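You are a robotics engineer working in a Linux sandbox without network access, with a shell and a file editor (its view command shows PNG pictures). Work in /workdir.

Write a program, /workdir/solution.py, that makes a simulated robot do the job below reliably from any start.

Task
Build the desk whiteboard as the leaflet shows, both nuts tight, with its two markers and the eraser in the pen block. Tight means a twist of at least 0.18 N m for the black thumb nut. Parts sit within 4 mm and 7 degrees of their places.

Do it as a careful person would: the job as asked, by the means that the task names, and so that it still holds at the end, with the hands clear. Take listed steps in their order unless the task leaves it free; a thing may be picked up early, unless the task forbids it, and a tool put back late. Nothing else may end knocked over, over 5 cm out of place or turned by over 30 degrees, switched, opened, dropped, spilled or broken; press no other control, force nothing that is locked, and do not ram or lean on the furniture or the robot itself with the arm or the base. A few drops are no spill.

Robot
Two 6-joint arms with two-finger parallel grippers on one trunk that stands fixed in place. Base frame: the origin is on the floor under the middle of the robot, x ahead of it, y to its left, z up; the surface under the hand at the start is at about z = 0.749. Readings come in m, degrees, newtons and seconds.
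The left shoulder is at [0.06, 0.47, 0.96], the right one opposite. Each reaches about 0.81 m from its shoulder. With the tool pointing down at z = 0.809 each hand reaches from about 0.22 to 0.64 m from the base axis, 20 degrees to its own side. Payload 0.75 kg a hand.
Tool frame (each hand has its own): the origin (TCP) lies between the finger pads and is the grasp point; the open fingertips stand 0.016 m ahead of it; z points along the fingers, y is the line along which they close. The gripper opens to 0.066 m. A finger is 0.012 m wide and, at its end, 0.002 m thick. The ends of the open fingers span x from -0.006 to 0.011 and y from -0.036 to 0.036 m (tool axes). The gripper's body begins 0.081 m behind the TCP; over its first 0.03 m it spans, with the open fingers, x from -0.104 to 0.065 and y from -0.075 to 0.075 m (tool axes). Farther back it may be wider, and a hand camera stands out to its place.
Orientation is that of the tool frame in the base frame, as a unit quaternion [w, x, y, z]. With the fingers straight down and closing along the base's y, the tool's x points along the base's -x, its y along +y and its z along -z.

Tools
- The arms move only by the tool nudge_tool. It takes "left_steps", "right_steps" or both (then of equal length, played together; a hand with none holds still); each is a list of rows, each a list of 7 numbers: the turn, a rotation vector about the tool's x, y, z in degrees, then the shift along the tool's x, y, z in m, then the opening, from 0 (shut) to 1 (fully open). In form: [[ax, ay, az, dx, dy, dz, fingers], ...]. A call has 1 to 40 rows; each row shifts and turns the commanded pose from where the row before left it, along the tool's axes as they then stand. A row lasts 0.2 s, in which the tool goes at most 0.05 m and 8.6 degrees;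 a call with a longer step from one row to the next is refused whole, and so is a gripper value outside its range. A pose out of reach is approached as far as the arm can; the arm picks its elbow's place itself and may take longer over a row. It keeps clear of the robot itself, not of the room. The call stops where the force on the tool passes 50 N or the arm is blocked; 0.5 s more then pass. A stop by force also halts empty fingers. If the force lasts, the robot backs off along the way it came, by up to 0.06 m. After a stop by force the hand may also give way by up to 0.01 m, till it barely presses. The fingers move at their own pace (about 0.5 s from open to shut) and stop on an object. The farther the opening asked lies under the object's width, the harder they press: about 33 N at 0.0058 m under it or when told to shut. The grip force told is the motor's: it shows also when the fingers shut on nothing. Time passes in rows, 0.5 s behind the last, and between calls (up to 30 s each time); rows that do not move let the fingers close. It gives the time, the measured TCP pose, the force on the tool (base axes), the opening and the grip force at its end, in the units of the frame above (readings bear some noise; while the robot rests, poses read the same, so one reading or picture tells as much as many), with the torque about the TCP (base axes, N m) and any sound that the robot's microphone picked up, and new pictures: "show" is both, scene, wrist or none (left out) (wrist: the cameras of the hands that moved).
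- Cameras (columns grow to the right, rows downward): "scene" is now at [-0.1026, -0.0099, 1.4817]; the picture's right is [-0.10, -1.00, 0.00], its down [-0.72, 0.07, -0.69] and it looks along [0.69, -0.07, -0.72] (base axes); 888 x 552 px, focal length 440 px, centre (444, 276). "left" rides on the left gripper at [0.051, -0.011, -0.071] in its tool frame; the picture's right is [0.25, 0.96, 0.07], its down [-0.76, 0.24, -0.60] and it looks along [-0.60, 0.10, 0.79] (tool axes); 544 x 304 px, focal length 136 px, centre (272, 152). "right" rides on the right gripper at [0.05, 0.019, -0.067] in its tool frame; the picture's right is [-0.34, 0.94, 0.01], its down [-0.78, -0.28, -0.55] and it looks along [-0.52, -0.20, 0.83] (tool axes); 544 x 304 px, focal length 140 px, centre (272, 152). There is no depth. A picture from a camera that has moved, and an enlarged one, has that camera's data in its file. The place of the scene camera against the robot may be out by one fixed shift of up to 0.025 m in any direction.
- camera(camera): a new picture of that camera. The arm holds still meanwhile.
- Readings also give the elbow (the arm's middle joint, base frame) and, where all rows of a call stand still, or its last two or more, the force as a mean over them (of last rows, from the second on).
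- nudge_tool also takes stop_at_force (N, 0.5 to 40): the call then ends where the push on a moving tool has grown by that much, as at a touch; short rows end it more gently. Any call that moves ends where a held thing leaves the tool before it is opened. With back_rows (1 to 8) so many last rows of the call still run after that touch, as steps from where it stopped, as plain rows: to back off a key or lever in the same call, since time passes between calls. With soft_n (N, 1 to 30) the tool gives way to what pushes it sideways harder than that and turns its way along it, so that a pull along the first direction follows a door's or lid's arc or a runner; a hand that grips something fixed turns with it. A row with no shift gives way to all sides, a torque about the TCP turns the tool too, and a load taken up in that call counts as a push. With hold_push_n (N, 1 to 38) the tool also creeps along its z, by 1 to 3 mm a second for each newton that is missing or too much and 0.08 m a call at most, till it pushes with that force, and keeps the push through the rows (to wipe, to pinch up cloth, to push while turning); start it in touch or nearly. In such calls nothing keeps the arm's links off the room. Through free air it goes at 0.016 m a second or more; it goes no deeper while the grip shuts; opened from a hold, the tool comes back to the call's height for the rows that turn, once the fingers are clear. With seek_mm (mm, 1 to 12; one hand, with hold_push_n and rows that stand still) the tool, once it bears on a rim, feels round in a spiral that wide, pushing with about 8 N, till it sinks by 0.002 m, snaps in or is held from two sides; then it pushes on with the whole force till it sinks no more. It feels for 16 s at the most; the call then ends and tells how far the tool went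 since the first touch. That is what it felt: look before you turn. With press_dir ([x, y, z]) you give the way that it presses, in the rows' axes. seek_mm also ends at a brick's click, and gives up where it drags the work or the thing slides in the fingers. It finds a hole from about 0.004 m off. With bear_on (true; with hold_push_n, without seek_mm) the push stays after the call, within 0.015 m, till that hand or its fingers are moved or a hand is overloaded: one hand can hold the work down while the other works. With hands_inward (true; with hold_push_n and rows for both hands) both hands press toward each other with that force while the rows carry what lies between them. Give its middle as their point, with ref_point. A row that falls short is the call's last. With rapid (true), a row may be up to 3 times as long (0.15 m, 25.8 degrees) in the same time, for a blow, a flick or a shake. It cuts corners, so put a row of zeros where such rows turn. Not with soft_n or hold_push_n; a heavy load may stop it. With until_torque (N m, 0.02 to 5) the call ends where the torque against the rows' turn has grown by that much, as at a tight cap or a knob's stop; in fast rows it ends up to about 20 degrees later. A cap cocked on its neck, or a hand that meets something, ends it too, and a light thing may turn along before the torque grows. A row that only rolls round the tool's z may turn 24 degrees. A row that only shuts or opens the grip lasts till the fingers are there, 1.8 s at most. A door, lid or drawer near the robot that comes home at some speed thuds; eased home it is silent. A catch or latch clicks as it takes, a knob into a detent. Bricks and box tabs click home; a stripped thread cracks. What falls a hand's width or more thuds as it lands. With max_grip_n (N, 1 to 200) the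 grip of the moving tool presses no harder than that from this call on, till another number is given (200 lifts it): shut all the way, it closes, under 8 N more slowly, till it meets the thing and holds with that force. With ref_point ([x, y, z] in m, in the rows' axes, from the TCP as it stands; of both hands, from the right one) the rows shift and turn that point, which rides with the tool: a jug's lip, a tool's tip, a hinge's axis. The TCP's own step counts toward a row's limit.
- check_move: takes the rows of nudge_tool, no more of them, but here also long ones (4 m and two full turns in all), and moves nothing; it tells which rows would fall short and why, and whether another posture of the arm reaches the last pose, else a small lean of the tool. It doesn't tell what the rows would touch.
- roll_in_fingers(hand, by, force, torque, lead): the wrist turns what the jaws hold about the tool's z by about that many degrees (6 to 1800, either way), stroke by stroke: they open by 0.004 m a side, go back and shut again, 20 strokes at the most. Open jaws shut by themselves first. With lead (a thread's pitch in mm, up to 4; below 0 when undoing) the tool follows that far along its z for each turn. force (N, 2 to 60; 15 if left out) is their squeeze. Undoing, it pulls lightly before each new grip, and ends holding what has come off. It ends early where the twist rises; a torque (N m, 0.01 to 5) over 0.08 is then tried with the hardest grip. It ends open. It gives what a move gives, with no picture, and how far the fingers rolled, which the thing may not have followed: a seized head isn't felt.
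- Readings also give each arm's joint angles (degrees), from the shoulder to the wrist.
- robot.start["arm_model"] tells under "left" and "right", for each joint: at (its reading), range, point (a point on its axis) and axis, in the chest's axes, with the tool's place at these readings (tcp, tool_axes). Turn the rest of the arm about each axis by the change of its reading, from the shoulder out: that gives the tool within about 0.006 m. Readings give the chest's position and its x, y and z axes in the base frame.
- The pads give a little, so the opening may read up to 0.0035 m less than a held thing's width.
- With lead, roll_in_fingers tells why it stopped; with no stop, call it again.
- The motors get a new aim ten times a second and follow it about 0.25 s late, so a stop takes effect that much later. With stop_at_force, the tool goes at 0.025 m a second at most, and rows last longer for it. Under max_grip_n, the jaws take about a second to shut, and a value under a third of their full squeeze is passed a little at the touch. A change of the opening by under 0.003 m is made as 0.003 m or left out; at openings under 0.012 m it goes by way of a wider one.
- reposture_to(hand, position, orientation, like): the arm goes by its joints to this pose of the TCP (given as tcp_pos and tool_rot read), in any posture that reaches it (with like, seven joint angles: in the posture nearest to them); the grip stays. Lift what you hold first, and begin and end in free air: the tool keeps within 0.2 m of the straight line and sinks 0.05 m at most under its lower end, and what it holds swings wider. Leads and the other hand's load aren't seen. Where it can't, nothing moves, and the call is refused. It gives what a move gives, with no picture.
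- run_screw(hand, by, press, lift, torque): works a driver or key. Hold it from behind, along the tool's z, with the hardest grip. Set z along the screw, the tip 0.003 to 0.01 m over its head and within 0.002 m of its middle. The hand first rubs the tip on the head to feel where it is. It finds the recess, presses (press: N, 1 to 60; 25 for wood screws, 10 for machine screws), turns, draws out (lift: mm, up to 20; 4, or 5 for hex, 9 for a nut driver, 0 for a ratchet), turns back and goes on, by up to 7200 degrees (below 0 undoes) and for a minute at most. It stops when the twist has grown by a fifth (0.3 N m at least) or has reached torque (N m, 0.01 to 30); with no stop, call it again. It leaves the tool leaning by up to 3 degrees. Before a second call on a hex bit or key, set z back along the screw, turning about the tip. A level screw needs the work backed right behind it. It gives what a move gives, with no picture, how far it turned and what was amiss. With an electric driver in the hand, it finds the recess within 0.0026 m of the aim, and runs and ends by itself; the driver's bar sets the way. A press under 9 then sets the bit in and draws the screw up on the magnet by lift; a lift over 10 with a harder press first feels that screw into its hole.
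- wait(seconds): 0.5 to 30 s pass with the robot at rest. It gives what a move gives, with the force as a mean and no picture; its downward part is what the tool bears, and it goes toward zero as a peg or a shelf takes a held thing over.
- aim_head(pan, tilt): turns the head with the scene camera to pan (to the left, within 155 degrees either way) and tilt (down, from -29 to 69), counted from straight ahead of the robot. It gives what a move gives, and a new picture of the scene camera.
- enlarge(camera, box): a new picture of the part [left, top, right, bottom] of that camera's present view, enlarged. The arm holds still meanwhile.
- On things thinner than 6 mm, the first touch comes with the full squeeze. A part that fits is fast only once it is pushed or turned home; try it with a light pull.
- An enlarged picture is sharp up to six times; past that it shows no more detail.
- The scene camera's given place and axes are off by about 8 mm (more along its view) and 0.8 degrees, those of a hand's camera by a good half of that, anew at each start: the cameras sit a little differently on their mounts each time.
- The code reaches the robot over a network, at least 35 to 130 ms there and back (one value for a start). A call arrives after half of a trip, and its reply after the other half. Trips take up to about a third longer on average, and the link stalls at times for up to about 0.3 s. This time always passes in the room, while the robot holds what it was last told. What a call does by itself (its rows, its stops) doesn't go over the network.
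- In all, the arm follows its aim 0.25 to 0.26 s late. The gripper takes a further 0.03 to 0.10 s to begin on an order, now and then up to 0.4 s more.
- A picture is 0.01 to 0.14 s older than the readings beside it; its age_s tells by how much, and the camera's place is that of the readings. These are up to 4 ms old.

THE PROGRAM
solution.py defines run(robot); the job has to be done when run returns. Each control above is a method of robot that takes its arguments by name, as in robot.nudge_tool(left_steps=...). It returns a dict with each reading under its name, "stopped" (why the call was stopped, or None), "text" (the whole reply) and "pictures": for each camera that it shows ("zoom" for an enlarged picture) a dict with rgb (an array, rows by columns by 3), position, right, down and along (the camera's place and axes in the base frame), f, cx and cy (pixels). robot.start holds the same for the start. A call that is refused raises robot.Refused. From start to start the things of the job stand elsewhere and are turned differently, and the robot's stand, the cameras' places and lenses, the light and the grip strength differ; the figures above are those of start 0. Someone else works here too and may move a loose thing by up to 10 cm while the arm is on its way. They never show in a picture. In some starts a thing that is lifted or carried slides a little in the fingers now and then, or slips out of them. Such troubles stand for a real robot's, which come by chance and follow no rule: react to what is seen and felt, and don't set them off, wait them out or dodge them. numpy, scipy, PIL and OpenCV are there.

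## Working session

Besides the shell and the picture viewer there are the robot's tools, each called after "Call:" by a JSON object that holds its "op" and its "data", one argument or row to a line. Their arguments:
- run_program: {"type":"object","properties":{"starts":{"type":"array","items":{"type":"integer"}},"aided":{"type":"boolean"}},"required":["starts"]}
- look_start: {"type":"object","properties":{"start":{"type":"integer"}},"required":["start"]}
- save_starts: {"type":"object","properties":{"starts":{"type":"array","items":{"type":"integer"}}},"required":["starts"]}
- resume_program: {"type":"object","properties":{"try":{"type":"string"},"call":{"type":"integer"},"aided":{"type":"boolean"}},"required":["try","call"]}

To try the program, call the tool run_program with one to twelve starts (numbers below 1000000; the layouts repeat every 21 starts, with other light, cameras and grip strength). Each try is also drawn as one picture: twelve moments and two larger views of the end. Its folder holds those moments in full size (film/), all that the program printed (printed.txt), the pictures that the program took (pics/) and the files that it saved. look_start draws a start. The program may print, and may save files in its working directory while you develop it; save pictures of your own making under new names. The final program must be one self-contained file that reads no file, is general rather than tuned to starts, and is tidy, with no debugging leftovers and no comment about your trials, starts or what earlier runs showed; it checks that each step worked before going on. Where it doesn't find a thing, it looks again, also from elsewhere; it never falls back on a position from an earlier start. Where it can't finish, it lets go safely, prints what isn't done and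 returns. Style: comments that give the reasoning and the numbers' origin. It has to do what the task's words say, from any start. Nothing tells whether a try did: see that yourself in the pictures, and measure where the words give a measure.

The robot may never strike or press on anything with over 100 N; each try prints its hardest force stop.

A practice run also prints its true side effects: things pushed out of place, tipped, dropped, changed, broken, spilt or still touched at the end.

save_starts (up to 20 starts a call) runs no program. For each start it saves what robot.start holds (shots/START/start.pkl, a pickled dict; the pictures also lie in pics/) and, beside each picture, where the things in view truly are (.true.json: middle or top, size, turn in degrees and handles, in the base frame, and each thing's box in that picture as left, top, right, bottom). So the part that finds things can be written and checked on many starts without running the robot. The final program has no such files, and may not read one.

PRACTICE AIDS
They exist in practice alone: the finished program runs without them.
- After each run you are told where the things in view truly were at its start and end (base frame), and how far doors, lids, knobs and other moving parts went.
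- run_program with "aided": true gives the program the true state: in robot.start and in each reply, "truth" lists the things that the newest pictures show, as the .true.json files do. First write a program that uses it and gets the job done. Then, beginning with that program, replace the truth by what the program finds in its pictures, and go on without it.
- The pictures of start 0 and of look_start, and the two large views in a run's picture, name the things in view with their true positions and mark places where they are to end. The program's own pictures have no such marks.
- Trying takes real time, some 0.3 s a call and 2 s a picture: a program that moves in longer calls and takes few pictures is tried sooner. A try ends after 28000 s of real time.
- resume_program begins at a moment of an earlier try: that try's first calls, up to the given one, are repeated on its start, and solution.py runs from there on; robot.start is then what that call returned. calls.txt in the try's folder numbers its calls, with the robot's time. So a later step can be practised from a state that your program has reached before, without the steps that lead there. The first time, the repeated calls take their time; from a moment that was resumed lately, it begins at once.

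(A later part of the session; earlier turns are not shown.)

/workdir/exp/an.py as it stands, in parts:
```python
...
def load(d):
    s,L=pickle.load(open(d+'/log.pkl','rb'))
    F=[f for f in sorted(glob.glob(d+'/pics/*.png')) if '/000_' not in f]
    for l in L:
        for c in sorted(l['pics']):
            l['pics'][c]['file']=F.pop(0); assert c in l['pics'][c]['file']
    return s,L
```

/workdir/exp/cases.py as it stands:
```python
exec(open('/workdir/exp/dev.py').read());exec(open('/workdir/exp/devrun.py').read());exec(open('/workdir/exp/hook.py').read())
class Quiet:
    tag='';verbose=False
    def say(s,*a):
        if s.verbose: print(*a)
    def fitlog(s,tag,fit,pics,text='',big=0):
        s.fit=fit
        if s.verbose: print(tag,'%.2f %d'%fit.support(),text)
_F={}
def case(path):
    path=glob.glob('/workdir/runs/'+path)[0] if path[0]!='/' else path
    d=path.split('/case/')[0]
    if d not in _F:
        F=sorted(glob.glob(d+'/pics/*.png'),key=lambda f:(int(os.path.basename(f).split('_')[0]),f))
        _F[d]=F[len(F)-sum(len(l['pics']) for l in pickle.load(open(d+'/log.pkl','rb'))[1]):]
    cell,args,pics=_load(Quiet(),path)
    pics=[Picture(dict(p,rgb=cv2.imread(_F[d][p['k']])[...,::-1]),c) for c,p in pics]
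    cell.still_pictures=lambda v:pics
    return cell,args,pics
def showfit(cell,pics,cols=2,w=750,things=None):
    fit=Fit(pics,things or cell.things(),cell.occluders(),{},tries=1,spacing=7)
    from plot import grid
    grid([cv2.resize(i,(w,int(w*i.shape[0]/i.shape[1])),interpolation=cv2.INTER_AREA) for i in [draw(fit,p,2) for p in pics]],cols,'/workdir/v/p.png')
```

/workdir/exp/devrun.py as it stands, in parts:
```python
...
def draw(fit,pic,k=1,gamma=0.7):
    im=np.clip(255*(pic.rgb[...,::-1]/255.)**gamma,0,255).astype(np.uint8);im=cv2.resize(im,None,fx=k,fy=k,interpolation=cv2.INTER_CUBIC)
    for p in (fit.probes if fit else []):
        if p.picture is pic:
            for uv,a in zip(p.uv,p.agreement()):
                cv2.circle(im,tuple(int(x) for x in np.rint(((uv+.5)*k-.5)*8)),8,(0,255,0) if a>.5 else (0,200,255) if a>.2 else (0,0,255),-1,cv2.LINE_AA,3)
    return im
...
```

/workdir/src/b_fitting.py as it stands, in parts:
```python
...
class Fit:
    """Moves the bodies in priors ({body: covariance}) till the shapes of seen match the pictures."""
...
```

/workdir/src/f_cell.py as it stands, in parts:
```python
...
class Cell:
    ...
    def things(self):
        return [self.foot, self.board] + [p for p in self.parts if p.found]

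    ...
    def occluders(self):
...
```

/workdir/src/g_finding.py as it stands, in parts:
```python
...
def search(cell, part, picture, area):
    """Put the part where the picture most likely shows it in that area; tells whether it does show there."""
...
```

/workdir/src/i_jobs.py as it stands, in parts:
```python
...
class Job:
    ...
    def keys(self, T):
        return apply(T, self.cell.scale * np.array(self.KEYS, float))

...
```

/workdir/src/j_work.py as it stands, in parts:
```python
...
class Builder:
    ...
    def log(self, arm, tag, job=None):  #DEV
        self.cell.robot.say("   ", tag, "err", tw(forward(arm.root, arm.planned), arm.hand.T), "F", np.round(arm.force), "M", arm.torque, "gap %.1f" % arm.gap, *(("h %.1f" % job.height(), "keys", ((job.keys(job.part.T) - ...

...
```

```bash
cd /workdir; cat > /tmp/a.py <<'E'
exec(open('/workdir/exp/cases.py').read())
cell,args,pics=case('037_start119/case/0542*')
rail=[p for p in args[0] if p.name=='rail'][0]
F=sorted(glob.glob('/workdir/runs/037_start119/pics/*.png'),key=lambda f:(int(os.path.basename(f).split('_')[0]),f))
p=pics[0]
print(dir(p))
fit=Fit(pics[:1],cell.things(),cell.occluders(),{},tries=1,spacing=14)
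im=draw(fit,p,4)
print(im.shape)
h,w=im.shape[:2]
a=im[int(.4*h):int(.85*h),int(.1*w):int(.35*w)];b=im[int(.4*h):int(.85*h),int(.65*w):int(.9*w)]
cv2.imwrite('/workdir/v/p.png',np.hstack([a,b])[...,::-1])
E
OMP_NUM_THREADS=1 python3 /tmp/a.py | cut -c1-100; grep -n "def draw" -A14 exp/*.py | head -30
```

```text
['__class__', '__delattr__', '__dict__', '__dir__', '__doc__', '__eq__', '__firstlineno__', '__forma
(2208, 3552, 3)
exp/dev.py:23:def draw(fit,pic,k=1,gamma=0.7):
exp/dev.py-24-    im=np.clip(255*(pic.rgb[...,::-1]/255.)**gamma,0,255).astype(np.uint8);im=cv2.resize(im,None,fx=k,fy=k,interpolation=cv2.INTER_CUBIC)
exp/dev.py-25-    for p in fit.probes:
exp/dev.py-26-        if p.picture is pic:
exp/dev.py-27-            for uv,a in zip(p.uv,p.agreement()):
exp/dev.py-28-                cv2.circle(im,tuple(int(x) for x in np.rint(((uv+.5)*k-.5)*8)),8,(0,255,0) if a>.5 else (0,200,255) if a>.2 else (0,0,255),-1,cv2.LINE_AA,3)
exp/dev.py-29-    return im
exp/dev.py-30-def rect(pic,T,x0,x1,y0,y1,z,k=6,step=10):
exp/dev.py-31-    # view of plane z (frame T): x up, y left
exp/dev.py-32-    Y,X=np.meshgrid(np.arange(y1,y0,-1/k),np.arange(x1,x0,-1/k))
exp/dev.py-33-    uv,_=pic.project(apply(T,np.stack([X,Y,X*0+z],-1)))
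exp/dev.py-34-    im=cv2.remap(pic.rgb[...,::-1],uv.astype('f4'),None,cv2.INTER_CUBIC);im=np.clip(255*(np.clip(im,0,255)/255.)**0.6,0,255).astype(np.uint8)
exp/dev.py-35-    for x in range(int(x0//step*step),int(x1)+1,step):
exp/dev.py-36-        cv2.putText(im,str(x),(0,int((x1-x)*k)),0,.33,(255,255,0))
exp/dev.py-37-        for y in range(int(y0//step*step),int(y1)+1,step): cv2.circle(im,(int((y1-y)*k),int((x1-x)*k)),1,(0,0,255),-1)
--
exp/devrun.py:4:def draw(fit,pic,k=1,gamma=0.7):
exp/devrun.py-5-    im=np.clip(255*(pic.rgb[...,::-1]/255.)**gamma,0,255).astype(np.uint8);im=cv2.resize(im,None,fx=k,fy=k,interpolation=cv2.INTER_CUBIC)
exp/devrun.py-6-    for p in (fit.probes if fit else []):
exp/devrun.py-7-        if p.picture is pic:
exp/devrun.py-8-            for uv,a in zip(p.uv,p.agreement()):
exp/devrun.py-9-                cv2.circle(im,tuple(int(x) for x in np.rint(((uv+.5)*k-.5)*8)),8,(0,255,0) if a>.5 else (0,200,255) if a>.2 else (0,0,255),-1,cv2.LINE_AA,3)
exp/devrun.py-10-    return im
exp/devrun.py-11-def tw(A,B): return twist_between(A,B)*[1,1,1,1/DEG,1/DEG,1/DEG]
exp/devrun.py-12-class Logged:
exp/devrun.py-13-    def __init__(s,robot):
exp/devrun.py-14-        s._r=robot;s.start=robot.start;s.Refused=robot.Refused;s.log=[];s.tag='';s.extra={};s.out=open('out.txt','w');s.t=0;s.truth=[];s.t0=time.time();s.base=0;s.cell=None
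exp/devrun.py-15-        os.makedirs('fit',exist_ok=True)
exp/devrun.py-16-    def say(s,*a):
exp/devrun.py-17-        print('[%d t%.0f w%.0f c%.0f]'%(s.base+len(s.log),s.t,time.time()-s.t0,time.process_time()),*a,file=s.out);s.out.flush()
```

View /workdir/v/p.png

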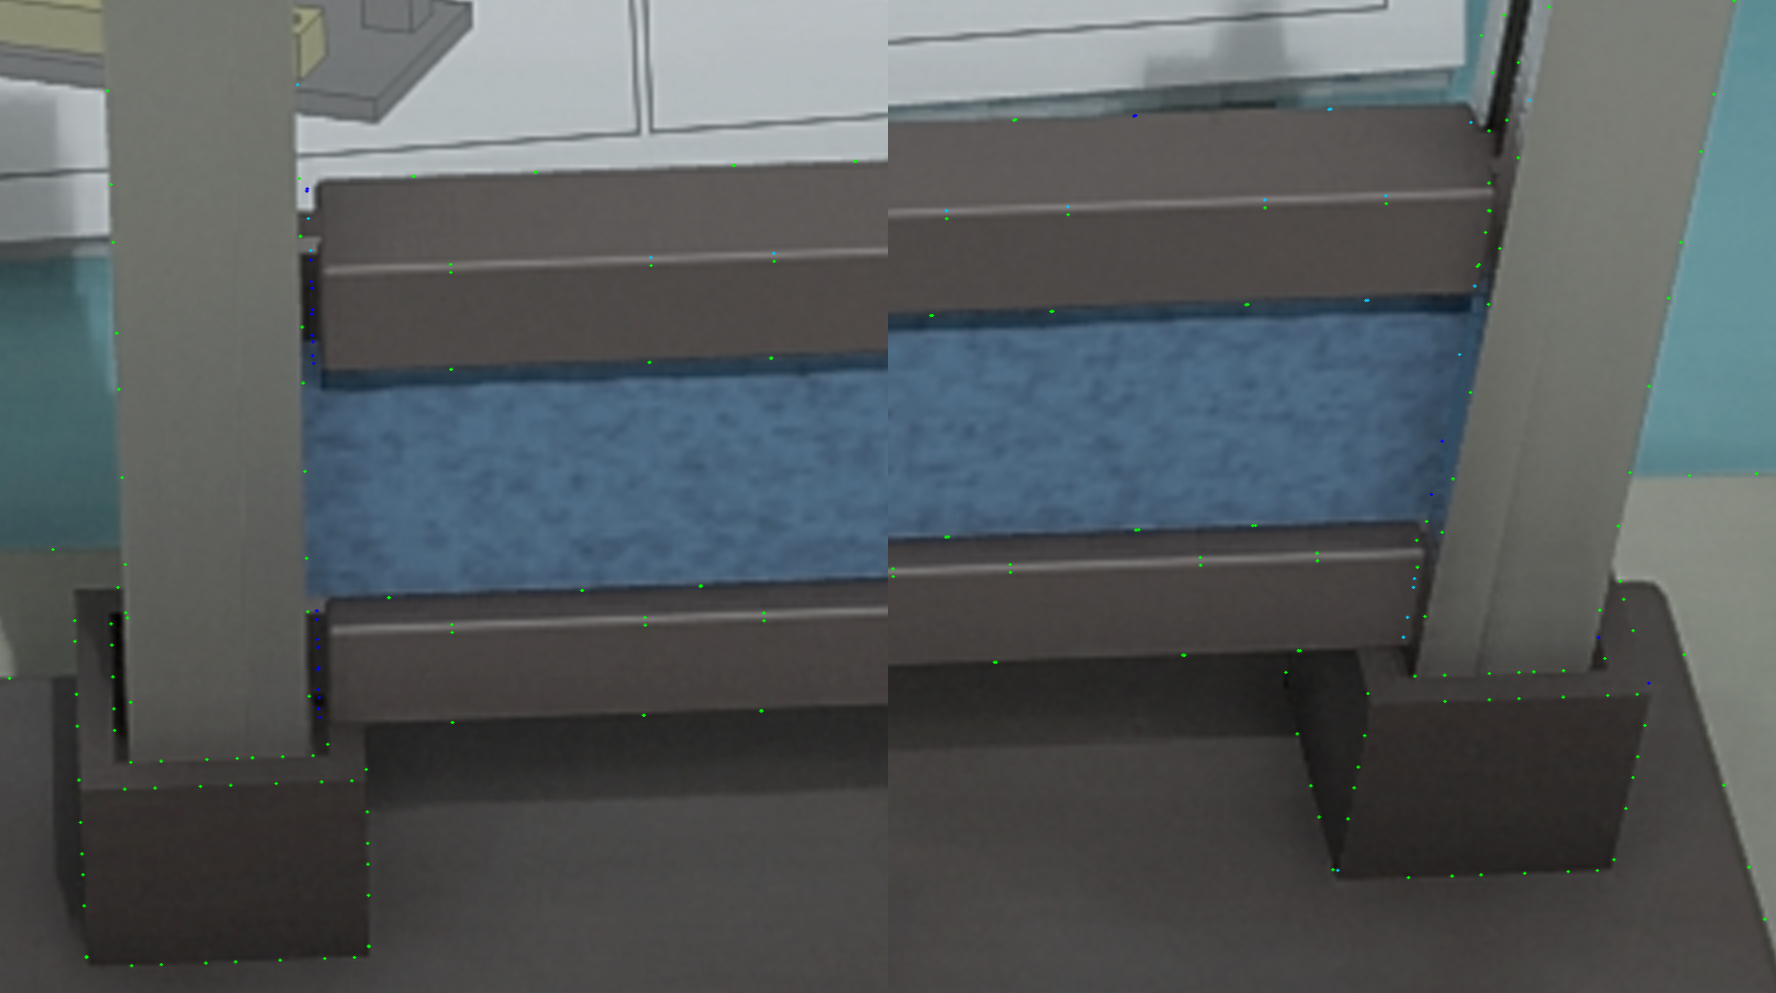

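```bash
cd /workdir; cat > /tmp/a.py <<'E'
import re,glob,collections,numpy as np
D=collections.defaultdict(list)
for f in sorted(glob.glob('runs/03[2-9]_*/out.txt')):
    st=None
    for l in open(f):
        if '=====' in l: st=l.split('===== ')[1].strip()
        m=re.search(r'seated \[(.*?)\] h (\S+)',l)
        if m:
            t=np.array(m[1].split(),float);D[st].append((float(m[2]),t[0],t[2],f[5:17]))
for k,v in D.items():
    h=np.array([x[0] for x in v]);a=np.array([x[2]+x[1] for x in v])
    print('%-12s'%k,len(v),'h',np.sort(h)[[0,len(h)//2,-4,-3,-2,-1]],'app',np.sort(a).round(1)[[0,len(h)//2,-4,-3,-2,-1]])
E
python3 /tmp/a.py
```

```text
left post    21 h [-0.5  0.   0.7  0.7  0.9  0.9] app [-0.4  0.   0.5  0.6  0.8  0.9]
right post   21 h [-0.9 -0.2 -0.1 -0.   0.1  0.4] app [-1.  -0.2 -0.2  0.   0.   0.5]
lower rail   21 h [-1.7 -0.4  0.3  0.7  1.2  1.4] app [-1.7 -0.4  0.4  0.4  0.4  0.4]
cork         21 h [-1.6 -0.6  0.1  0.2  0.4  0.9] app [-1.7 -0.2  0.2  0.2  0.5  0.5]
upper rail   25 h [-1.7  0.9  3.6  3.8  7.6  7.7] app [-1.4  0.4  1.1  1.1  6.4  6.5]
panel        19 h [-0.1  0.7  1.1  1.1  1.8  2.1] app [-0.6 -0.   0.2  0.2  0.3  0.4]
bar          19 h [-0.7 -0.2  0.1  0.1  0.2  0.4] app [-1.8 -0.4  0.1  0.8  1.   2.1]
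sign         18 h [-1.8 -0.6 -0.4 -0.3 -0.2 -0.2] app [-0.9  0.1  0.4  0.4  0.7  0.8]
left nut     42 h [-5.1 -3.5  2.1  2.1  2.1  2.3] app [-5.1  0.   1.7  1.8  1.9  2.2]
right nut    39 h [-5.7 -1.8  1.5  1.8  2.   2.4] app [-6.2 -0.2  1.2  1.7  1.7  2.3]
block        15 h [-0.1  0.4  0.6  0.6  0.6  0.8] app [-0.3  0.3  0.5  0.5  0.5  0.5]
eraser       14 h [-1.7 -0.3 -0.2 -0.   0.1  0.5] app [-0.9  0.1  0.2  0.3  0.3  0.4]
blue marker  14 h [-0.6  0.3  0.5  0.6  0.6  0.9] app [-0.8  0.2  0.4  0.4  0.5  0.7]
red marker   14 h [-1.2  0.1  0.3  0.4  0.5  0.7] app [-1.5  0.2  0.5  0.5  0.6  0.6]
```

```bash
cd /workdir; awk '/===== left post/{exit} /search eraser|aside|plan|shove|spot/' runs/037_start112/out.txt | cut -c1-170 | head -20;  awk '/===== eraser/{p=1} p' runs/037_start112/out.txt | grep -v "fit \|mates\|slid" | cut -c1-190 | head -24; grep "search eraser" runs/037_start112/out.txt | cut -c1-120 | head -12
```

```text
[14 t13 w44 c8]   search eraser m 13.5 s 0.75 True lean [ 116. -226.   13.] up [0.21 0.03 0.98]
[1329 t2222 w3453 c192] ===== eraser
[1335 t2222 w3458 c193]     foot [ 0.35 -0.04  0.02] [0.65 0.99 0.1 ] 0.83
[1341 t2230 w3466 c194]   search eraser m 20.3 s 0.81 True lean [ 153. -165.    8.] up [-0.05  0.01  1.  ]
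[1341 t2230 w3469 c197]   search eraser m 2.1 s 0.34 False lean [ 141. -183.   12.] up [-0.72 -0.28  0.63]
[1341 t2230 w3470 c198]   plan eraser direct inf take inf build [13.61  9.31] best inf
[1341 t2230 w3471 c199]     spot [-185.99  -18.59    0.  ] inf
[1341 t2230 w3471 c199]     spot [-139.96    2.56    0.  ] inf
[1341 t2230 w3472 c200]     spot [-184.59   32.21    0.  ] inf
[1341 t2230 w3472 c200]     spot [-149.71  -53.79    0.  ] inf
[1341 t2230 w3473 c200]     spot [-138.28   72.6     0.  ] inf
[1341 t2230 w3473 c200]     spot [-189.43   86.7     0.  ] inf
[1341 t2230 w3473 c201]     spot [-184.67  -12.58   13.  ] inf
[1341 t2230 w3474 c201]     spot [-152.19  -51.86   13.  ] inf
[1341 t2230 w3474 c201]     spot [-181.13   38.78   13.  ] inf
[1341 t2230 w3474 c202]     spot [-130.26    4.85   13.  ] inf
[1341 t2230 w3475 c202]     spot [-184.67  -12.58   13.  ] inf
[1341 t2230 w3475 c202]     spot [-193.13   93.9    13.  ] inf
[1341 t2230 w3475 c203]     spot [-179.73  -14.12   13.  ] inf
[1341 t2230 w3476 c203]     spot [-144.25  -49.74   13.  ] inf
[1341 t2230 w3476 c203]     spot [-176.44   36.54   13.  ] inf
[1341 t2230 w3476 c204]     spot [-122.63    8.99   13.  ] inf
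[1341 t2230 w3477 c204]     spot [-144.92   77.19   13.  ] inf
[1341 t2230 w3477 c204]     spot [-199.11   83.26   13.  ] inf
[1341 t2230 w3477 c205]     spot [-180.91  -15.33   31.7 ] inf
[14 t13 w44 c8]   search eraser m 13.5 s 0.75 True lean [ 116. -226.   13.] up [0.21 0.03 0.98]
[1341 t2230 w3466 c194]   search eraser m 20.3 s 0.81 True lean [ 153. -165.    8.] up [-0.05  0.01  1.  ]
[1341 t2230 w3469 c197]   search eraser m 2.1 s 0.34 False lean [ 141. -183.   12.] up [-0.72 -0.28  0.63]
[1357 t2259 w3503 c209]   search eraser m 20.4 s 0.82 True lean [ 153. -165.    8.] up [-0.02  0.01  1.  ]
[1357 t2259 w3506 c212]   search eraser m 7.0 s 0.59 True lean [ 135. -172.   18.] up [0.68 0.24 0.69]
[1372 t2287 w3539 c224]   search eraser m 21.6 s 0.84 True lean [ 153. -165.    8.] up [-0.04  0.    1.  ]
[1372 t2287 w3540 c225]   search eraser m 20.5 s 0.73 True lean [ 154. -166.    8.] up [-0.   -0.05  1.  ]
[1387 t2313 w3572 c236]   search eraser m 20.1 s 0.80 True lean [ 153. -165.    8.] up [-0.04  0.    1.  ]
[1387 t2313 w3574 c237]   search eraser m 22.3 s 0.66 True lean [ 155. -167.    8.] up [ 0.01 -0.04  1.  ]
[1405 t2346 w3611 c250]   search eraser m 14.5 s 0.49 True lean [ 139. -163.   21.] up [-0.13  0.46  0.88]
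[1405 t2346 w3615 c254]   search eraser m 22.2 s 0.57 True  [ 155. -165.    7.] up [-0. -0.  1.]
```

```bash
cd /workdir; sed -n 1,175p src/d_kinematics.py
```

```text
# ----------------------------------------------------------------------------
# The arms: waist, shoulder, elbow and a wrist whose three axes meet. Lengths
# and ranges are those of robot.start["arm_model"].
# ----------------------------------------------------------------------------
UPPER, FORE, WRIST, CRANK = 305.85, 300.0, 199.7, 11.227 * DEG
LOW = np.array([-175, -104, 2, -175, -105, -175]) * DEG
HIGH = np.array([175, 70, 178, 175, 126, 175]) * DEG
LEVER = np.array([700, 700, 500, 200, 260, 150.0])     # mm that the hand and its load move per radian


def about(axis, angles):
    c, s = np.cos(angles), np.sin(angles)
    R = np.zeros(c.shape + (3, 3))
    i, j = (axis + 1) % 3, (axis + 2) % 3
    R[..., axis, axis] = 1
    R[..., i, i] = R[..., j, j] = c
    R[..., j, i], R[..., i, j] = s, -s
    return R


def links(root, q):
    """Poses of upper arm, forearm, its rolling end, wrist and tool, for one or many postures."""
    waist = root[:3, :3] @ about(2, q[..., 0])
    upper = waist @ about(1, q[..., 1])
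    fore = waist @ about(1, q[..., 1] + q[..., 2])
    rolled = fore @ about(2, q[..., 3])
    bent = rolled @ about(1, q[..., 4])
    elbow = root[:3, 3] + upper @ (UPPER * ry(CRANK)[:, 2])
    wrist = elbow + FORE * fore[..., 2]
    return [poses(root[:3, 3], upper), poses(elbow, fore), poses(wrist, rolled), poses(wrist, bent),
            poses(wrist + WRIST * bent[..., 2], bent @ about(2, q[..., 5]))]


def forward(root, q):
    return links(root, q)[-1]


def joint_twists(root, q):
    """Column j: the tool's twist per radian of joint j."""
    upper, fore, rolled, bent, tool = links(root, q)
    axes = np.array([root[:3, 2], upper[:3, 1], fore[:3, 1], rolled[:3, 2], bent[:3, 1], tool[:3, 2]])
    points = np.array([T[:3, 3] for T in (upper, upper, fore, rolled, bent, tool)])
    return np.vstack([np.cross(axes, tool[:3, 3] - points).T, axes.T])


def backward(root, T, flip):
    """Joint angles for one or many tool poses, with the wrist bent one way (flip 1) or the other (-1)."""
    T = inverse(root) @ T
    w = T[..., :3, 3] - WRIST * T[..., :3, 2]
    cosine = np.clip(((w * w).sum(-1) - UPPER ** 2 - FORE ** 2) / (2 * UPPER * FORE), -1, 1)
    elbow = np.arccos(cosine)
    lean = np.arctan2(np.hypot(w[..., 0], w[..., 1]), w[..., 2])
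    lean -= np.arctan2(FORE * np.sin(elbow), UPPER + FORE * cosine)
    waist = np.arctan2(w[..., 1], w[..., 0])
    M = np.swapaxes(about(2, waist) @ about(1, lean + elbow), -1, -2) @ T[..., :3, :3]
    return np.stack([waist, lean - CRANK, elbow + CRANK, np.arctan2(flip * M[..., 1, 2], flip * M[..., 0, 2]),
                     flip * np.arccos(np.clip(M[..., 2, 2], -1, 1)),
                     np.arctan2(flip * M[..., 2, 1], -flip * M[..., 2, 0])], -1)


def reach(q):
    """How far the wrist is out from the waist's axis."""
    return UPPER * np.sin(q[..., 1] + CRANK) + FORE * np.sin(q[..., 1] + q[..., 2])


def slack(q):
    """Degrees to spare before a joint's end, a straight elbow or a wrist over the waist."""
    spare = np.minimum(q - LOW, HIGH - q).min(-1) / DEG
    return np.minimum(spare, np.minimum((q[..., 2] - CRANK) / DEG - 10, (reach(q) - 90) / 5))


def ease(q):
    """The same, for postures to work in: there the wrist may not be straight either."""
    return np.minimum(slack(q), np.abs(q[..., 4]) / DEG - 8)


# ----------------------------------------------------------------------------
# Room. Everything is a set of boxes (middles, axes, half sizes).
# ----------------------------------------------------------------------------
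def spans(*rows):
    """Boxes (middle, half sizes) from rows of x0, x1, y0, y1, z0, z1."""
    low, high = np.array(rows, float)[:, ::2], np.array(rows, float)[:, 1::2]
    return np.hstack([(low + high) / 2, np.abs(high - low) / 2])


def grown(hulls, by):
    return hulls + np.array([0, 0, 0, by, by, by])


# The gripper, measured from pictures and checked against the figures of the task.
PALM = spans((-21, 21, -77, 77, -100, -73), (-37, 31, -30, 30, -140, -84), (-115, -37, -25, 25, -140, -94),
             (38, 68, -32, 32, -94, -62), (18, 42, -22, 22, -105, -78))
FINGER = np.array([(-6, 10, 0, 4.5, 8, 16), (-10, 12, 0.5, 10, -4, 8), (-16, 16, 2, 18.5, -22, -4),
                   (-20, 19, 4, 24, -36, -22), (-27, 27, 5, 27, -75, -36)])
PAD = np.array([2.5, 0, 12])       # the fingers taper: they pinch with this patch at their tips
ARM_HULLS = [spans((-35, 80, -40, 40, -20, 330)), spans((-35, 35, -40, 40, -30, 200)),
             spans((-32, 32, -60, 60, -100, 25)), spans((-32, 32, -32, 32, 0, 65))]
# The fingers recede behind their tips, but that hollow is no room: the tips sweep it on the way in and out.
SWEPT = np.vstack([FINGER[[0, 2, 3, 4]], (-10, 12, 0, 10, -75, 8)])
FINGERS = {side: spans(*SWEPT * (1, 1, side, side, 1, 1)) for side in SIDES}


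def fingers(gap):
    return np.vstack([spans(*FINGER * (1, 1, side, side, 1, 1)) + [0, side * gap / 2, 0, 0, 0, 0] for side in SIDES])


def placed(T, hulls):
    R = np.broadcast_to(T[..., None, :3, :3], T.shape[:-2] + (len(hulls), 3, 3))
    return T[..., None, :3, 3] + hulls[:, :3] @ np.swapaxes(T[..., :3, :3], -1, -2), R, hulls[:, 3:]


def joined(sets):
    return tuple(np.concatenate([s[k] for s in sets], axis) for k, axis in enumerate((-2, -3, -2)))


def boxes_of(bodies):
    return joined([placed(b.T, b.shape.hulls) for b in bodies])


def sight_lines(eye, points, half):
    """Boxes along the lines of sight to these points, from 30 to 500 mm before each."""
    along = unit(eye - points)
    across = unit(np.cross(along, EY))
    return points + 265 * along, np.stack([across, np.cross(along, across), along], -1), 0 * points + (half, half, 235)


def hand_boxes(tool, gap, more=0.0):
    # The far parts of the hand and arm are known less well than the fingertips, so they count as bigger.
    half = np.asarray(gap)[..., None] / 2 * tool[..., :3, 1]
    return joined([placed(shifted(tool, side * half), grown(FINGERS[side], more)) for side in SIDES]
                  + [placed(tool, grown(PALM, 2 + more))])


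def arm_boxes(root, q, gap, load=None, more=0.0):
    *frames, tool = links(root, q)
    sets = [placed(T, grown(hulls, 8 + more)) for T, hulls in zip(frames[1:], ARM_HULLS[1:])]
    sets.append(hand_boxes(tool, gap, more))
    if load:
        sets.append(placed(tool @ load.local, load.shape.hulls))
    return joined(sets)


def box_gaps(a, b):
    """Distances of pairs of boxes along the axis that parts them best (below 0: they overlap)."""
    (ca, Ra, ha), (cb, Rb, hb) = a, b
    R = np.swapaxes(Ra, 1, 2) @ Rb
    t = np.einsum("nji,nj->ni", Ra, cb - ca)
    A = np.abs(R)
    gap = np.full(len(t), -np.inf)
    for faces in (np.abs(t) - ha - np.einsum("nik,nk->ni", A, hb),
                  np.abs(np.einsum("nik,ni->nk", R, t)) - hb - np.einsum("nik,ni->nk", A, ha)):
        gap = np.maximum(gap, np.linalg.norm(np.maximum(faces, 0), axis=1) + np.minimum(faces.max(1), 0))
    i, j = [1, 2, 0], [2, 0, 1]
    edges = (np.abs(t[:, j, None] * R[:, i] - t[:, i, None] * R[:, j]) - ha[:, i, None] * A[:, j]
             - ha[:, j, None] * A[:, i] - hb[:, None, i] * A[:, :, j] - hb[:, None, j] * A[:, :, i])
    sine = np.sqrt(np.maximum(1 - R * R, 1e-9))
    return np.maximum(gap, np.where(sine > 0.02, edges / sine, -np.inf).max((1, 2)))


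def clearance(moving, fixed, enough=30.0):
    """For each of the n sets of moving boxes, its distance from the fixed ones, up to enough."""
    middles, axes, halves = moving
    middles, axes = middles.reshape(-1, len(halves), 3), axes.reshape(-1, len(halves), 3, 3)
    radius = np.linalg.norm(halves, axis=1)
    result = np.full(len(middles), float(enough))
    turn = fixed[1].transpose(1, 0, 2).reshape(3, -1).astype(np.float32)
    origin = np.einsum("mji,mj->mi", fixed[1], fixed[0]).astype(np.float32)
    for first in range(0, len(middles), 100):
        chunk = middles[first:first + 100].astype(np.float32)
        out = np.abs((chunk @ turn).reshape(chunk.shape[:2] + (-1, 3)) - origin) - fixed[2].astype(np.float32)
        np.maximum(out, 0, out=out)
        n, k, m = np.nonzero(np.einsum("nkmi,nkmi->nkm", out, out) < ((radius + enough) ** 2)[:, None])
        n += first
```

View /workdir/runs/037_start112/film.png

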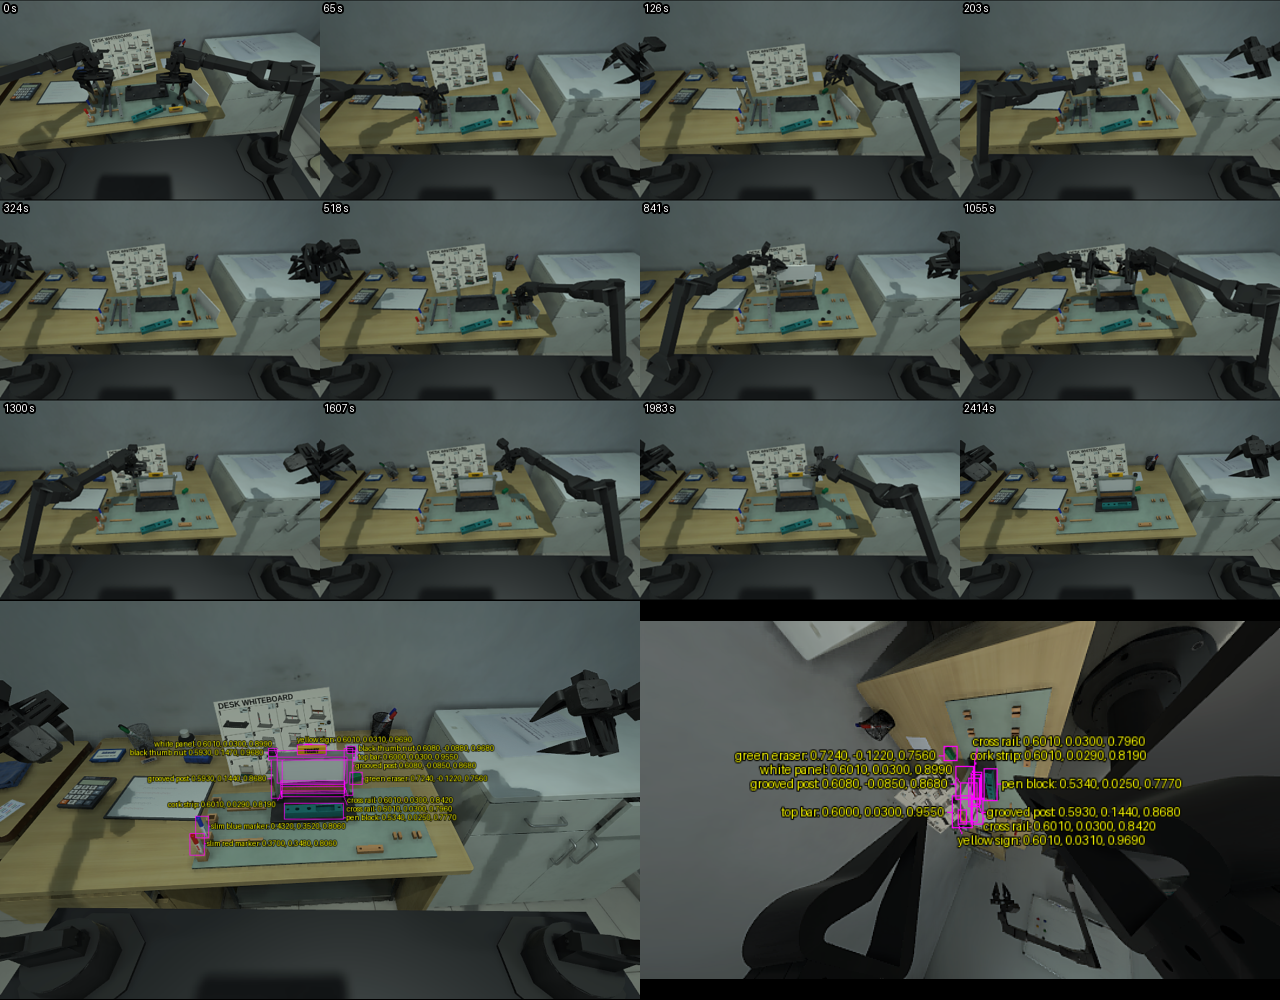

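```bash
cd /workdir; cat > /tmp/a.py <<'E'
exec(open('/workdir/exp/cases.py').read())
import json
d='/workdir/runs/037_start112'
L=pickle.load(open(d+'/log.pkl','rb'))[1]
F=sorted(glob.glob(d+'/pics/*.png'),key=lambda f:(int(os.path.basename(f).split('_')[0]),f))
F=F[len(F)-sum(len(l['pics']) for l in L):]
print(L[100].keys())
k=0;last=None
for n,l in enumerate(L):
    for name,p in l['pics'].items():
        f=F[k];k+=1
        if p['position'][2]<1.4: continue
        R=np.array([p['right'],p['down'],p['along']]);out=[]
        im=None
        for P in ([.693,-.182,.775],[.724,-.122,.77]):
            c=R@(np.array(P)-p['position']);u,v=p['f']*c[:2]/c[2]+[p['cx'],p['cy']];r=p['f']*.02
            if r<u<888-r and r<v<552-r:
                if im is None: im=cv2.imread(f).astype(int)
                w=im[int(v-r):int(v+r),int(u-r):int(u+r)];out.append('%d'%(((w[...,1]>1.6*w[...,2])&(w[...,1]>30)).mean()>.12))
            else: out.append('-')
        if out!=last and '1' in out: print(n,out);last=out
E
OMP_NUM_THREADS=1 python3 /tmp/a.py | tr '\n' ';'; grep "=====" runs/037_start112/out.txt | tr '\n' ' '; cat exp/calls.py
```

```text
dict_keys(['n', 'name', 'tag', 'args', 'extra', 'r', 'dt', 'pics']);6 ['1', '0'];350 ['1', '-'];363 ['1', '0'];1338 ['0', '1'];[80 t138 w207 c37] ===== left post [141 t210 w305 c44] ===== right post [226 t326 w435 c57] ===== lower rail [341 t495 w718 c75] ===== cork [434 t626 w925 c87] ===== upper rail [528 t758 w1134 c103] ===== panel [623 t866 w1283 c113] ===== bar [731 t1010 w1500 c148] ===== sign [806 t1094 w1609 c156] ===== left nut [1043 t1577 w2362 c172] ===== right nut [1245 t2118 w3327 c182] ===== block [1329 t2222 w3453 c192] ===== eraser # python3 exp/calls.py RUN_startN FROM TO
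import pickle,sys,numpy as np
np.set_printoptions(precision=1,suppress=True,linewidth=200)
s,L=pickle.load(open('/workdir/runs/%s/log.pkl'%sys.argv[1],'rb'))
for l in L:
    r,a=l['r'],l['args']
    if int(sys.argv[2])<=l['n']<=int(sys.argv[3]) and l['name'] in('nudge_tool','reposture_to'):
        h=a.get('hand') or [k for k in a if 'steps' in k][0][:-6]
        print(l['n'],l['name'][:5],h[0],len(a.get(h+'_steps',[])),np.delete(r[h+'_joint angles'],2),np.array(r[h+'_tcp_pos'])*1e3,np.rint(r[h+'_ft_force']),r[h+'_ft_torque'],'%.1f'%(r[h+'_finger_gap']*1e3),r[h+'_grip_force'])
```

```bash
cd /workdir; sed -i "s/if out!=last and '1' in out: print(n,out);last=out/if n>900 and '1' in out: print(n,*out)/" /tmp/a.py; OMP_NUM_THREADS=1 python3 /tmp/a.py | tr '\n' ';'; echo; python3 - <<'E'
import pickle,numpy as np
np.set_printoptions(precision=0,suppress=True)
s,L=pickle.load(open('/workdir/runs/037_start112/log.pkl','rb'))
for l in L[1322:1342]:
    print(l['n'],l['name'],l['args'].get('camera',''),np.array(l['r'].get('right_tcp_pos',[0]))*1e3)
E
sed -n 300,457p src/g_finding.py
```

```text
dict_keys(['n', 'name', 'tag', 'args', 'extra', 'r', 'dt', 'pics']);1044 1 0;1094 1 0;1238 1 0;1242 1 0;1246 1 0;1280 1 0;1330 1 0;1338 0 1;1346 0 1;1354 0 1;1361 0 1;1369 0 1;1376 0 1;1384 0 1;1392 0 1;1402 0 1;1409 0 1;1419 0 1;1426 0 1;1434 0 1;
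1323 reposture_to  [ 532. -104.  799.]
1324 nudge_tool  [ 385. -541. 1132.]
1325 enlarge scene [0.]
1326 enlarge scene [0.]
1327 wait  [ 384. -542. 1130.]
1328 enlarge scene [0.]
1329 wait  [ 384. -542. 1130.]
1330 enlarge scene [0.]
1331 enlarge scene [0.]
1332 enlarge scene [0.]
1333 enlarge scene [0.]
1334 enlarge scene [0.]
1335 enlarge scene [0.]
1336 nudge_tool  [ 670. -237.  826.]
1337 camera right [0.]
1338 wait  [ 671. -237.  826.]
1339 enlarge scene [0.]
1340 enlarge right [0.]
1341 wait  [ 671. -237.  826.]
1342 wait  [ 671. -237.  826.]
    cell.robot.say("    foot", tw(before, foot.T)[[0, 1, 5]], tw(cell.board.T, foot.T)[[0, 1, 5]], *("%.2f" % f[0] for f in found))  #DEV
    if best < 0.35:
        foot.T = before
        raise Setback("the foot is not to be made out")


def find_board(cell):
    """Find the foot; the board's own edges then place the scene camera against it."""
    picture, told, fixtures = cell.snap(cell.eye), cell.eye.T, [cell.foot, cell.board]
    for xy, R in foot_guesses(picture, 30):
        cell.board.T = pose((*xy, 749 + BOARD), R)
        cell.eye.T = told
        for seen, share in (([cell.foot], 1), ([cell.foot], 0.5), (fixtures, 0.4), (fixtures, 0.2)):
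            # Turning the camera about the foot keeps the foot, which is placed already, where it is in the picture.
            doubt = doubt_about(cell.eye, cell.foot.T, spread(7, [1.5, 1.5, 3.5])) + depth_doubt(cell.foot, cell.eye, 35)
            fit = Fit([picture], seen, fixtures, {cell.eye: share ** 2 * doubt}, tries=30, spacing=4)
        cell.robot.say("  board", xy, fit.support())  #DEV
        if fit.support()[0] > 0.5:
            cell.board.found = True
            return
    raise Setback("the framing board with the foot is not to be seen")


def panorama(cell):
    """The whole desk, put together from six enlarged pictures."""
    lens = cell.eye.lens
    wide, high = (lens.size // 3).tolist()
    top = int(np.clip(lens.project(cell.spot(-40, 0, 20))[0][1] - high, 0, high))
    tiles = [[cell.robot.enlarge(camera="scene", box=[u, v, u + wide, v + high])["pictures"]["zoom"]
              for u in (0, wide, 2 * wide)] for v in (top, top + high)]
    return Picture({**tiles[0][0], "rgb": np.vstack([np.hstack([t["rgb"] for t in row]) for row in tiles])}, cell.eye)


def look_over(cell, picture):
    """See that the loose parts still lie where they did, and look for those that don't."""
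    loose, known = [p for p in cell.parts if p.parent is cell.board], cell.occluders()
    for part in loose:
        if part.found:
            before = part.local
            fit = Fit([picture], [part], known, {part: lying_doubt(part, 0.6)}, tries=3, rounds=2, spacing=5)
            part.local = before
            if fit.least_support(part) < 0.36 and fit.support()[1] > 15:
                part.lose()
                cell.robot.say("  gone", part.name, "%.2f %d" % fit.support(), "%.2f" % fit.least_support(part))  #DEV
    for part in loose:
        if not part.found:
            # Posts mirror the desk and have no colour of their own: far from their last place, much passes for one.
            last = part.local
            search(cell, part, picture, area_about(cell, part, 190) if part.recipe is post_shape else DESK)
            if not part.found or part.is_mirage():
                part.found, part.local = False, last


def look_again(cell):
    picture = panorama(cell)
    cell.follow_board(picture)
    follow_foot(cell, picture)
    look_over(cell, picture)


def first_look(cell):
    find_board(cell)
    picture, fixtures = panorama(cell), cell.things()
    Fit([picture], fixtures, fixtures, {cell.eye: doubt_about(cell.eye, cell.foot.T, spread(2, 0.5))}, spacing=6)
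    cell.parts = [Part(name, recipe, cell.scale, cell.board) for name, recipe in KIT]
    for part in cell.parts:
        part.T = pose(cell.spot(0, 350, 0))       # the search for the posts begins round their holders
    for _ in range(2):
        look_over(cell, picture)
    for part in cell.parts:
        if part.recipe is post_shape and not part.found:
            part.haunts = [pose(cell.spot(x, 350, 0)) for x in (40, -40)]
    cell.robot.fitlog("first", Fit([picture], cell.things(), cell.things(), {}, tries=1), [picture], big=True)  #DEV


def look_at(cell, points, part=None):
    """Bring a hand's camera close to these points, on another side than the scene camera and out of its way."""
    middle, eye, options = points.mean(0), cell.eye.T[:3, 3], []
    rays, others = sight_lines(eye, points[:8], 12), [b for b in cell.resting() if b is not part]
    for arm in cell.arms:
        q = cell.viewpoints(arm, middle, (110, 210), 32, 1200)
        q = q[np.argsort(np.abs(q - arm.planned).max(1))[:30]]
        places = (forward(arm.base, q) @ arm.camera.local)[:, :3, 3]
        for posture, place, room in zip(q, places, clearance(arm_boxes(arm.base, q, OPEN), rays)):
            cost = (4 * (1 - unhidden(place, points, others).mean()) + 1.5 * (room < 0) + norm(place - middle) / 100
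                    + 2 * (unit(place - middle) @ unit(eye - middle)) ** 2 + 0.5 * np.abs(posture - arm.planned).max())
            options.append((cost + max(38 - posture[2] / DEG, 0) / 10, arm, posture))
    if not options:
        raise Setback("no hand's camera gets near enough")
    _, arm, posture = min(options, key=lambda option: option[0])
    cell.park(cell.other(arm))
    arm.opening = OPEN
    cell.go(arm, posture)
    cell.robot.tag = "look"  #DEV
    cell.survey({}, [(arm.camera, None)])
    return arm


def inspect(cell, part):
    """Measure a loose part from two sides, which also shows the way round that it lies."""
    arm = look_at(cell, corners(part), part)
    views = [(cell.eye, around(corners(part), 10)), (arm.camera, around(corners(part), 22), 3)]
    size = part.shape.high - part.shape.low
    if part.recipe in (post_shape, rail_shape):
        ends = apply(part.T, part.shape.middle + np.outer(SIDES, (size / 2 - 15) * (size == size.max())))
        end = ends[0] if part.recipe is post_shape else min(ends, key=lambda end: norm(end - arm.camera.T[:3, 3]))
        views.append((arm.camera, around(end, 25), 4))
    pictures, others = cell.still_pictures(views), cell.occluders()

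    def fitted(guesses):
        merit, fit = best_pose(part, guesses, pictures, others, lambda p: lying_doubt(p, 2) + depth_doubt(p, cell.eye, 5), 8)
        cell.robot.fitlog("inspect " + part.name, fit, pictures, "%s least %.3f hand %.3f %s" % ([int(m[0]) for m in MERITS[-1]], fit.least_support(part), fit.support(part, arm.camera)[0], tw(before, part.T)))  #DEV
        # From so near even a nut shows a dozen edge pieces more than chance would; a dark corner shows two or three.
        return min(fit.least_support(part), fit.support(part, arm.camera)[0]) * (merit > 5)

    before, leaning = part.T, part.sways
    support = fitted(lookalikes(part, before))
    if leaning or support < 0.55:
        guesses, area = [part.T], area_about(cell, part, 40)
        for picture in pictures[:2]:
            if search(cell, part, picture, area):
                guesses += lookalikes(part, part.T)
        support = fitted(guesses)
    if support < 0.44:
        part.T = before
        part.mirages.append(part.middle)
        part.lose()
        raise Setback(f"the {part.name} is not where it was seen")
    part.found, part.haunts = True, []


def seek(cell, part, views):
    """Look for a part with the hands' cameras, first where the scene camera can't see."""
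    spots = cell.spot(*np.mgrid[DESK[0] + 50:DESK[1] - 30:20, DESK[2] + 40:DESK[3] - 30:20, 8:9].reshape(3, -1))
    spots = spots[clearance(placed(poses(spots, np.tile(STANDING, (len(spots), 1, 1))), np.zeros((1, 6))),
                            cell.obstacles()) > 5]
    worth = 1.0 + 30 * ~unhidden(cell.eye.T[:3, 3], spots, cell.resting() + [cell.DECK])
    for spot in part.mirages:
        worth += 200 * (np.linalg.norm((spots - spot)[:, :2], axis=1) < 40)
    close = np.linalg.norm(spots[:, None] - spots, axis=2) < 70
    for _ in range(views):
        near = close[np.argmax(close @ worth)]
        targets = spots[RANDOM.choice(len(spots), 16, p=near * worth / (near @ worth))]
        worth[near] *= 0.3
        try:
            arm = look_at(cell, targets)
            picture = cell.snap(arm.camera, around(targets, np.ptp(part.shape.corners, axis=0).max() / 2), 3)
            shown = picture.shows(spots, 25) & unhidden(arm.camera.T[:3, 3], spots, cell.occluders())
            if search(cell, part, picture, DESK) and not part.is_mirage():
                inspect(cell, part)
                break
            part.found, worth[shown] = False, 0.01 * worth[shown]
        except Stopped:
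            raise
        except Setback:
            continue
    for arm in cell.arms:
        cell.park(arm)
```

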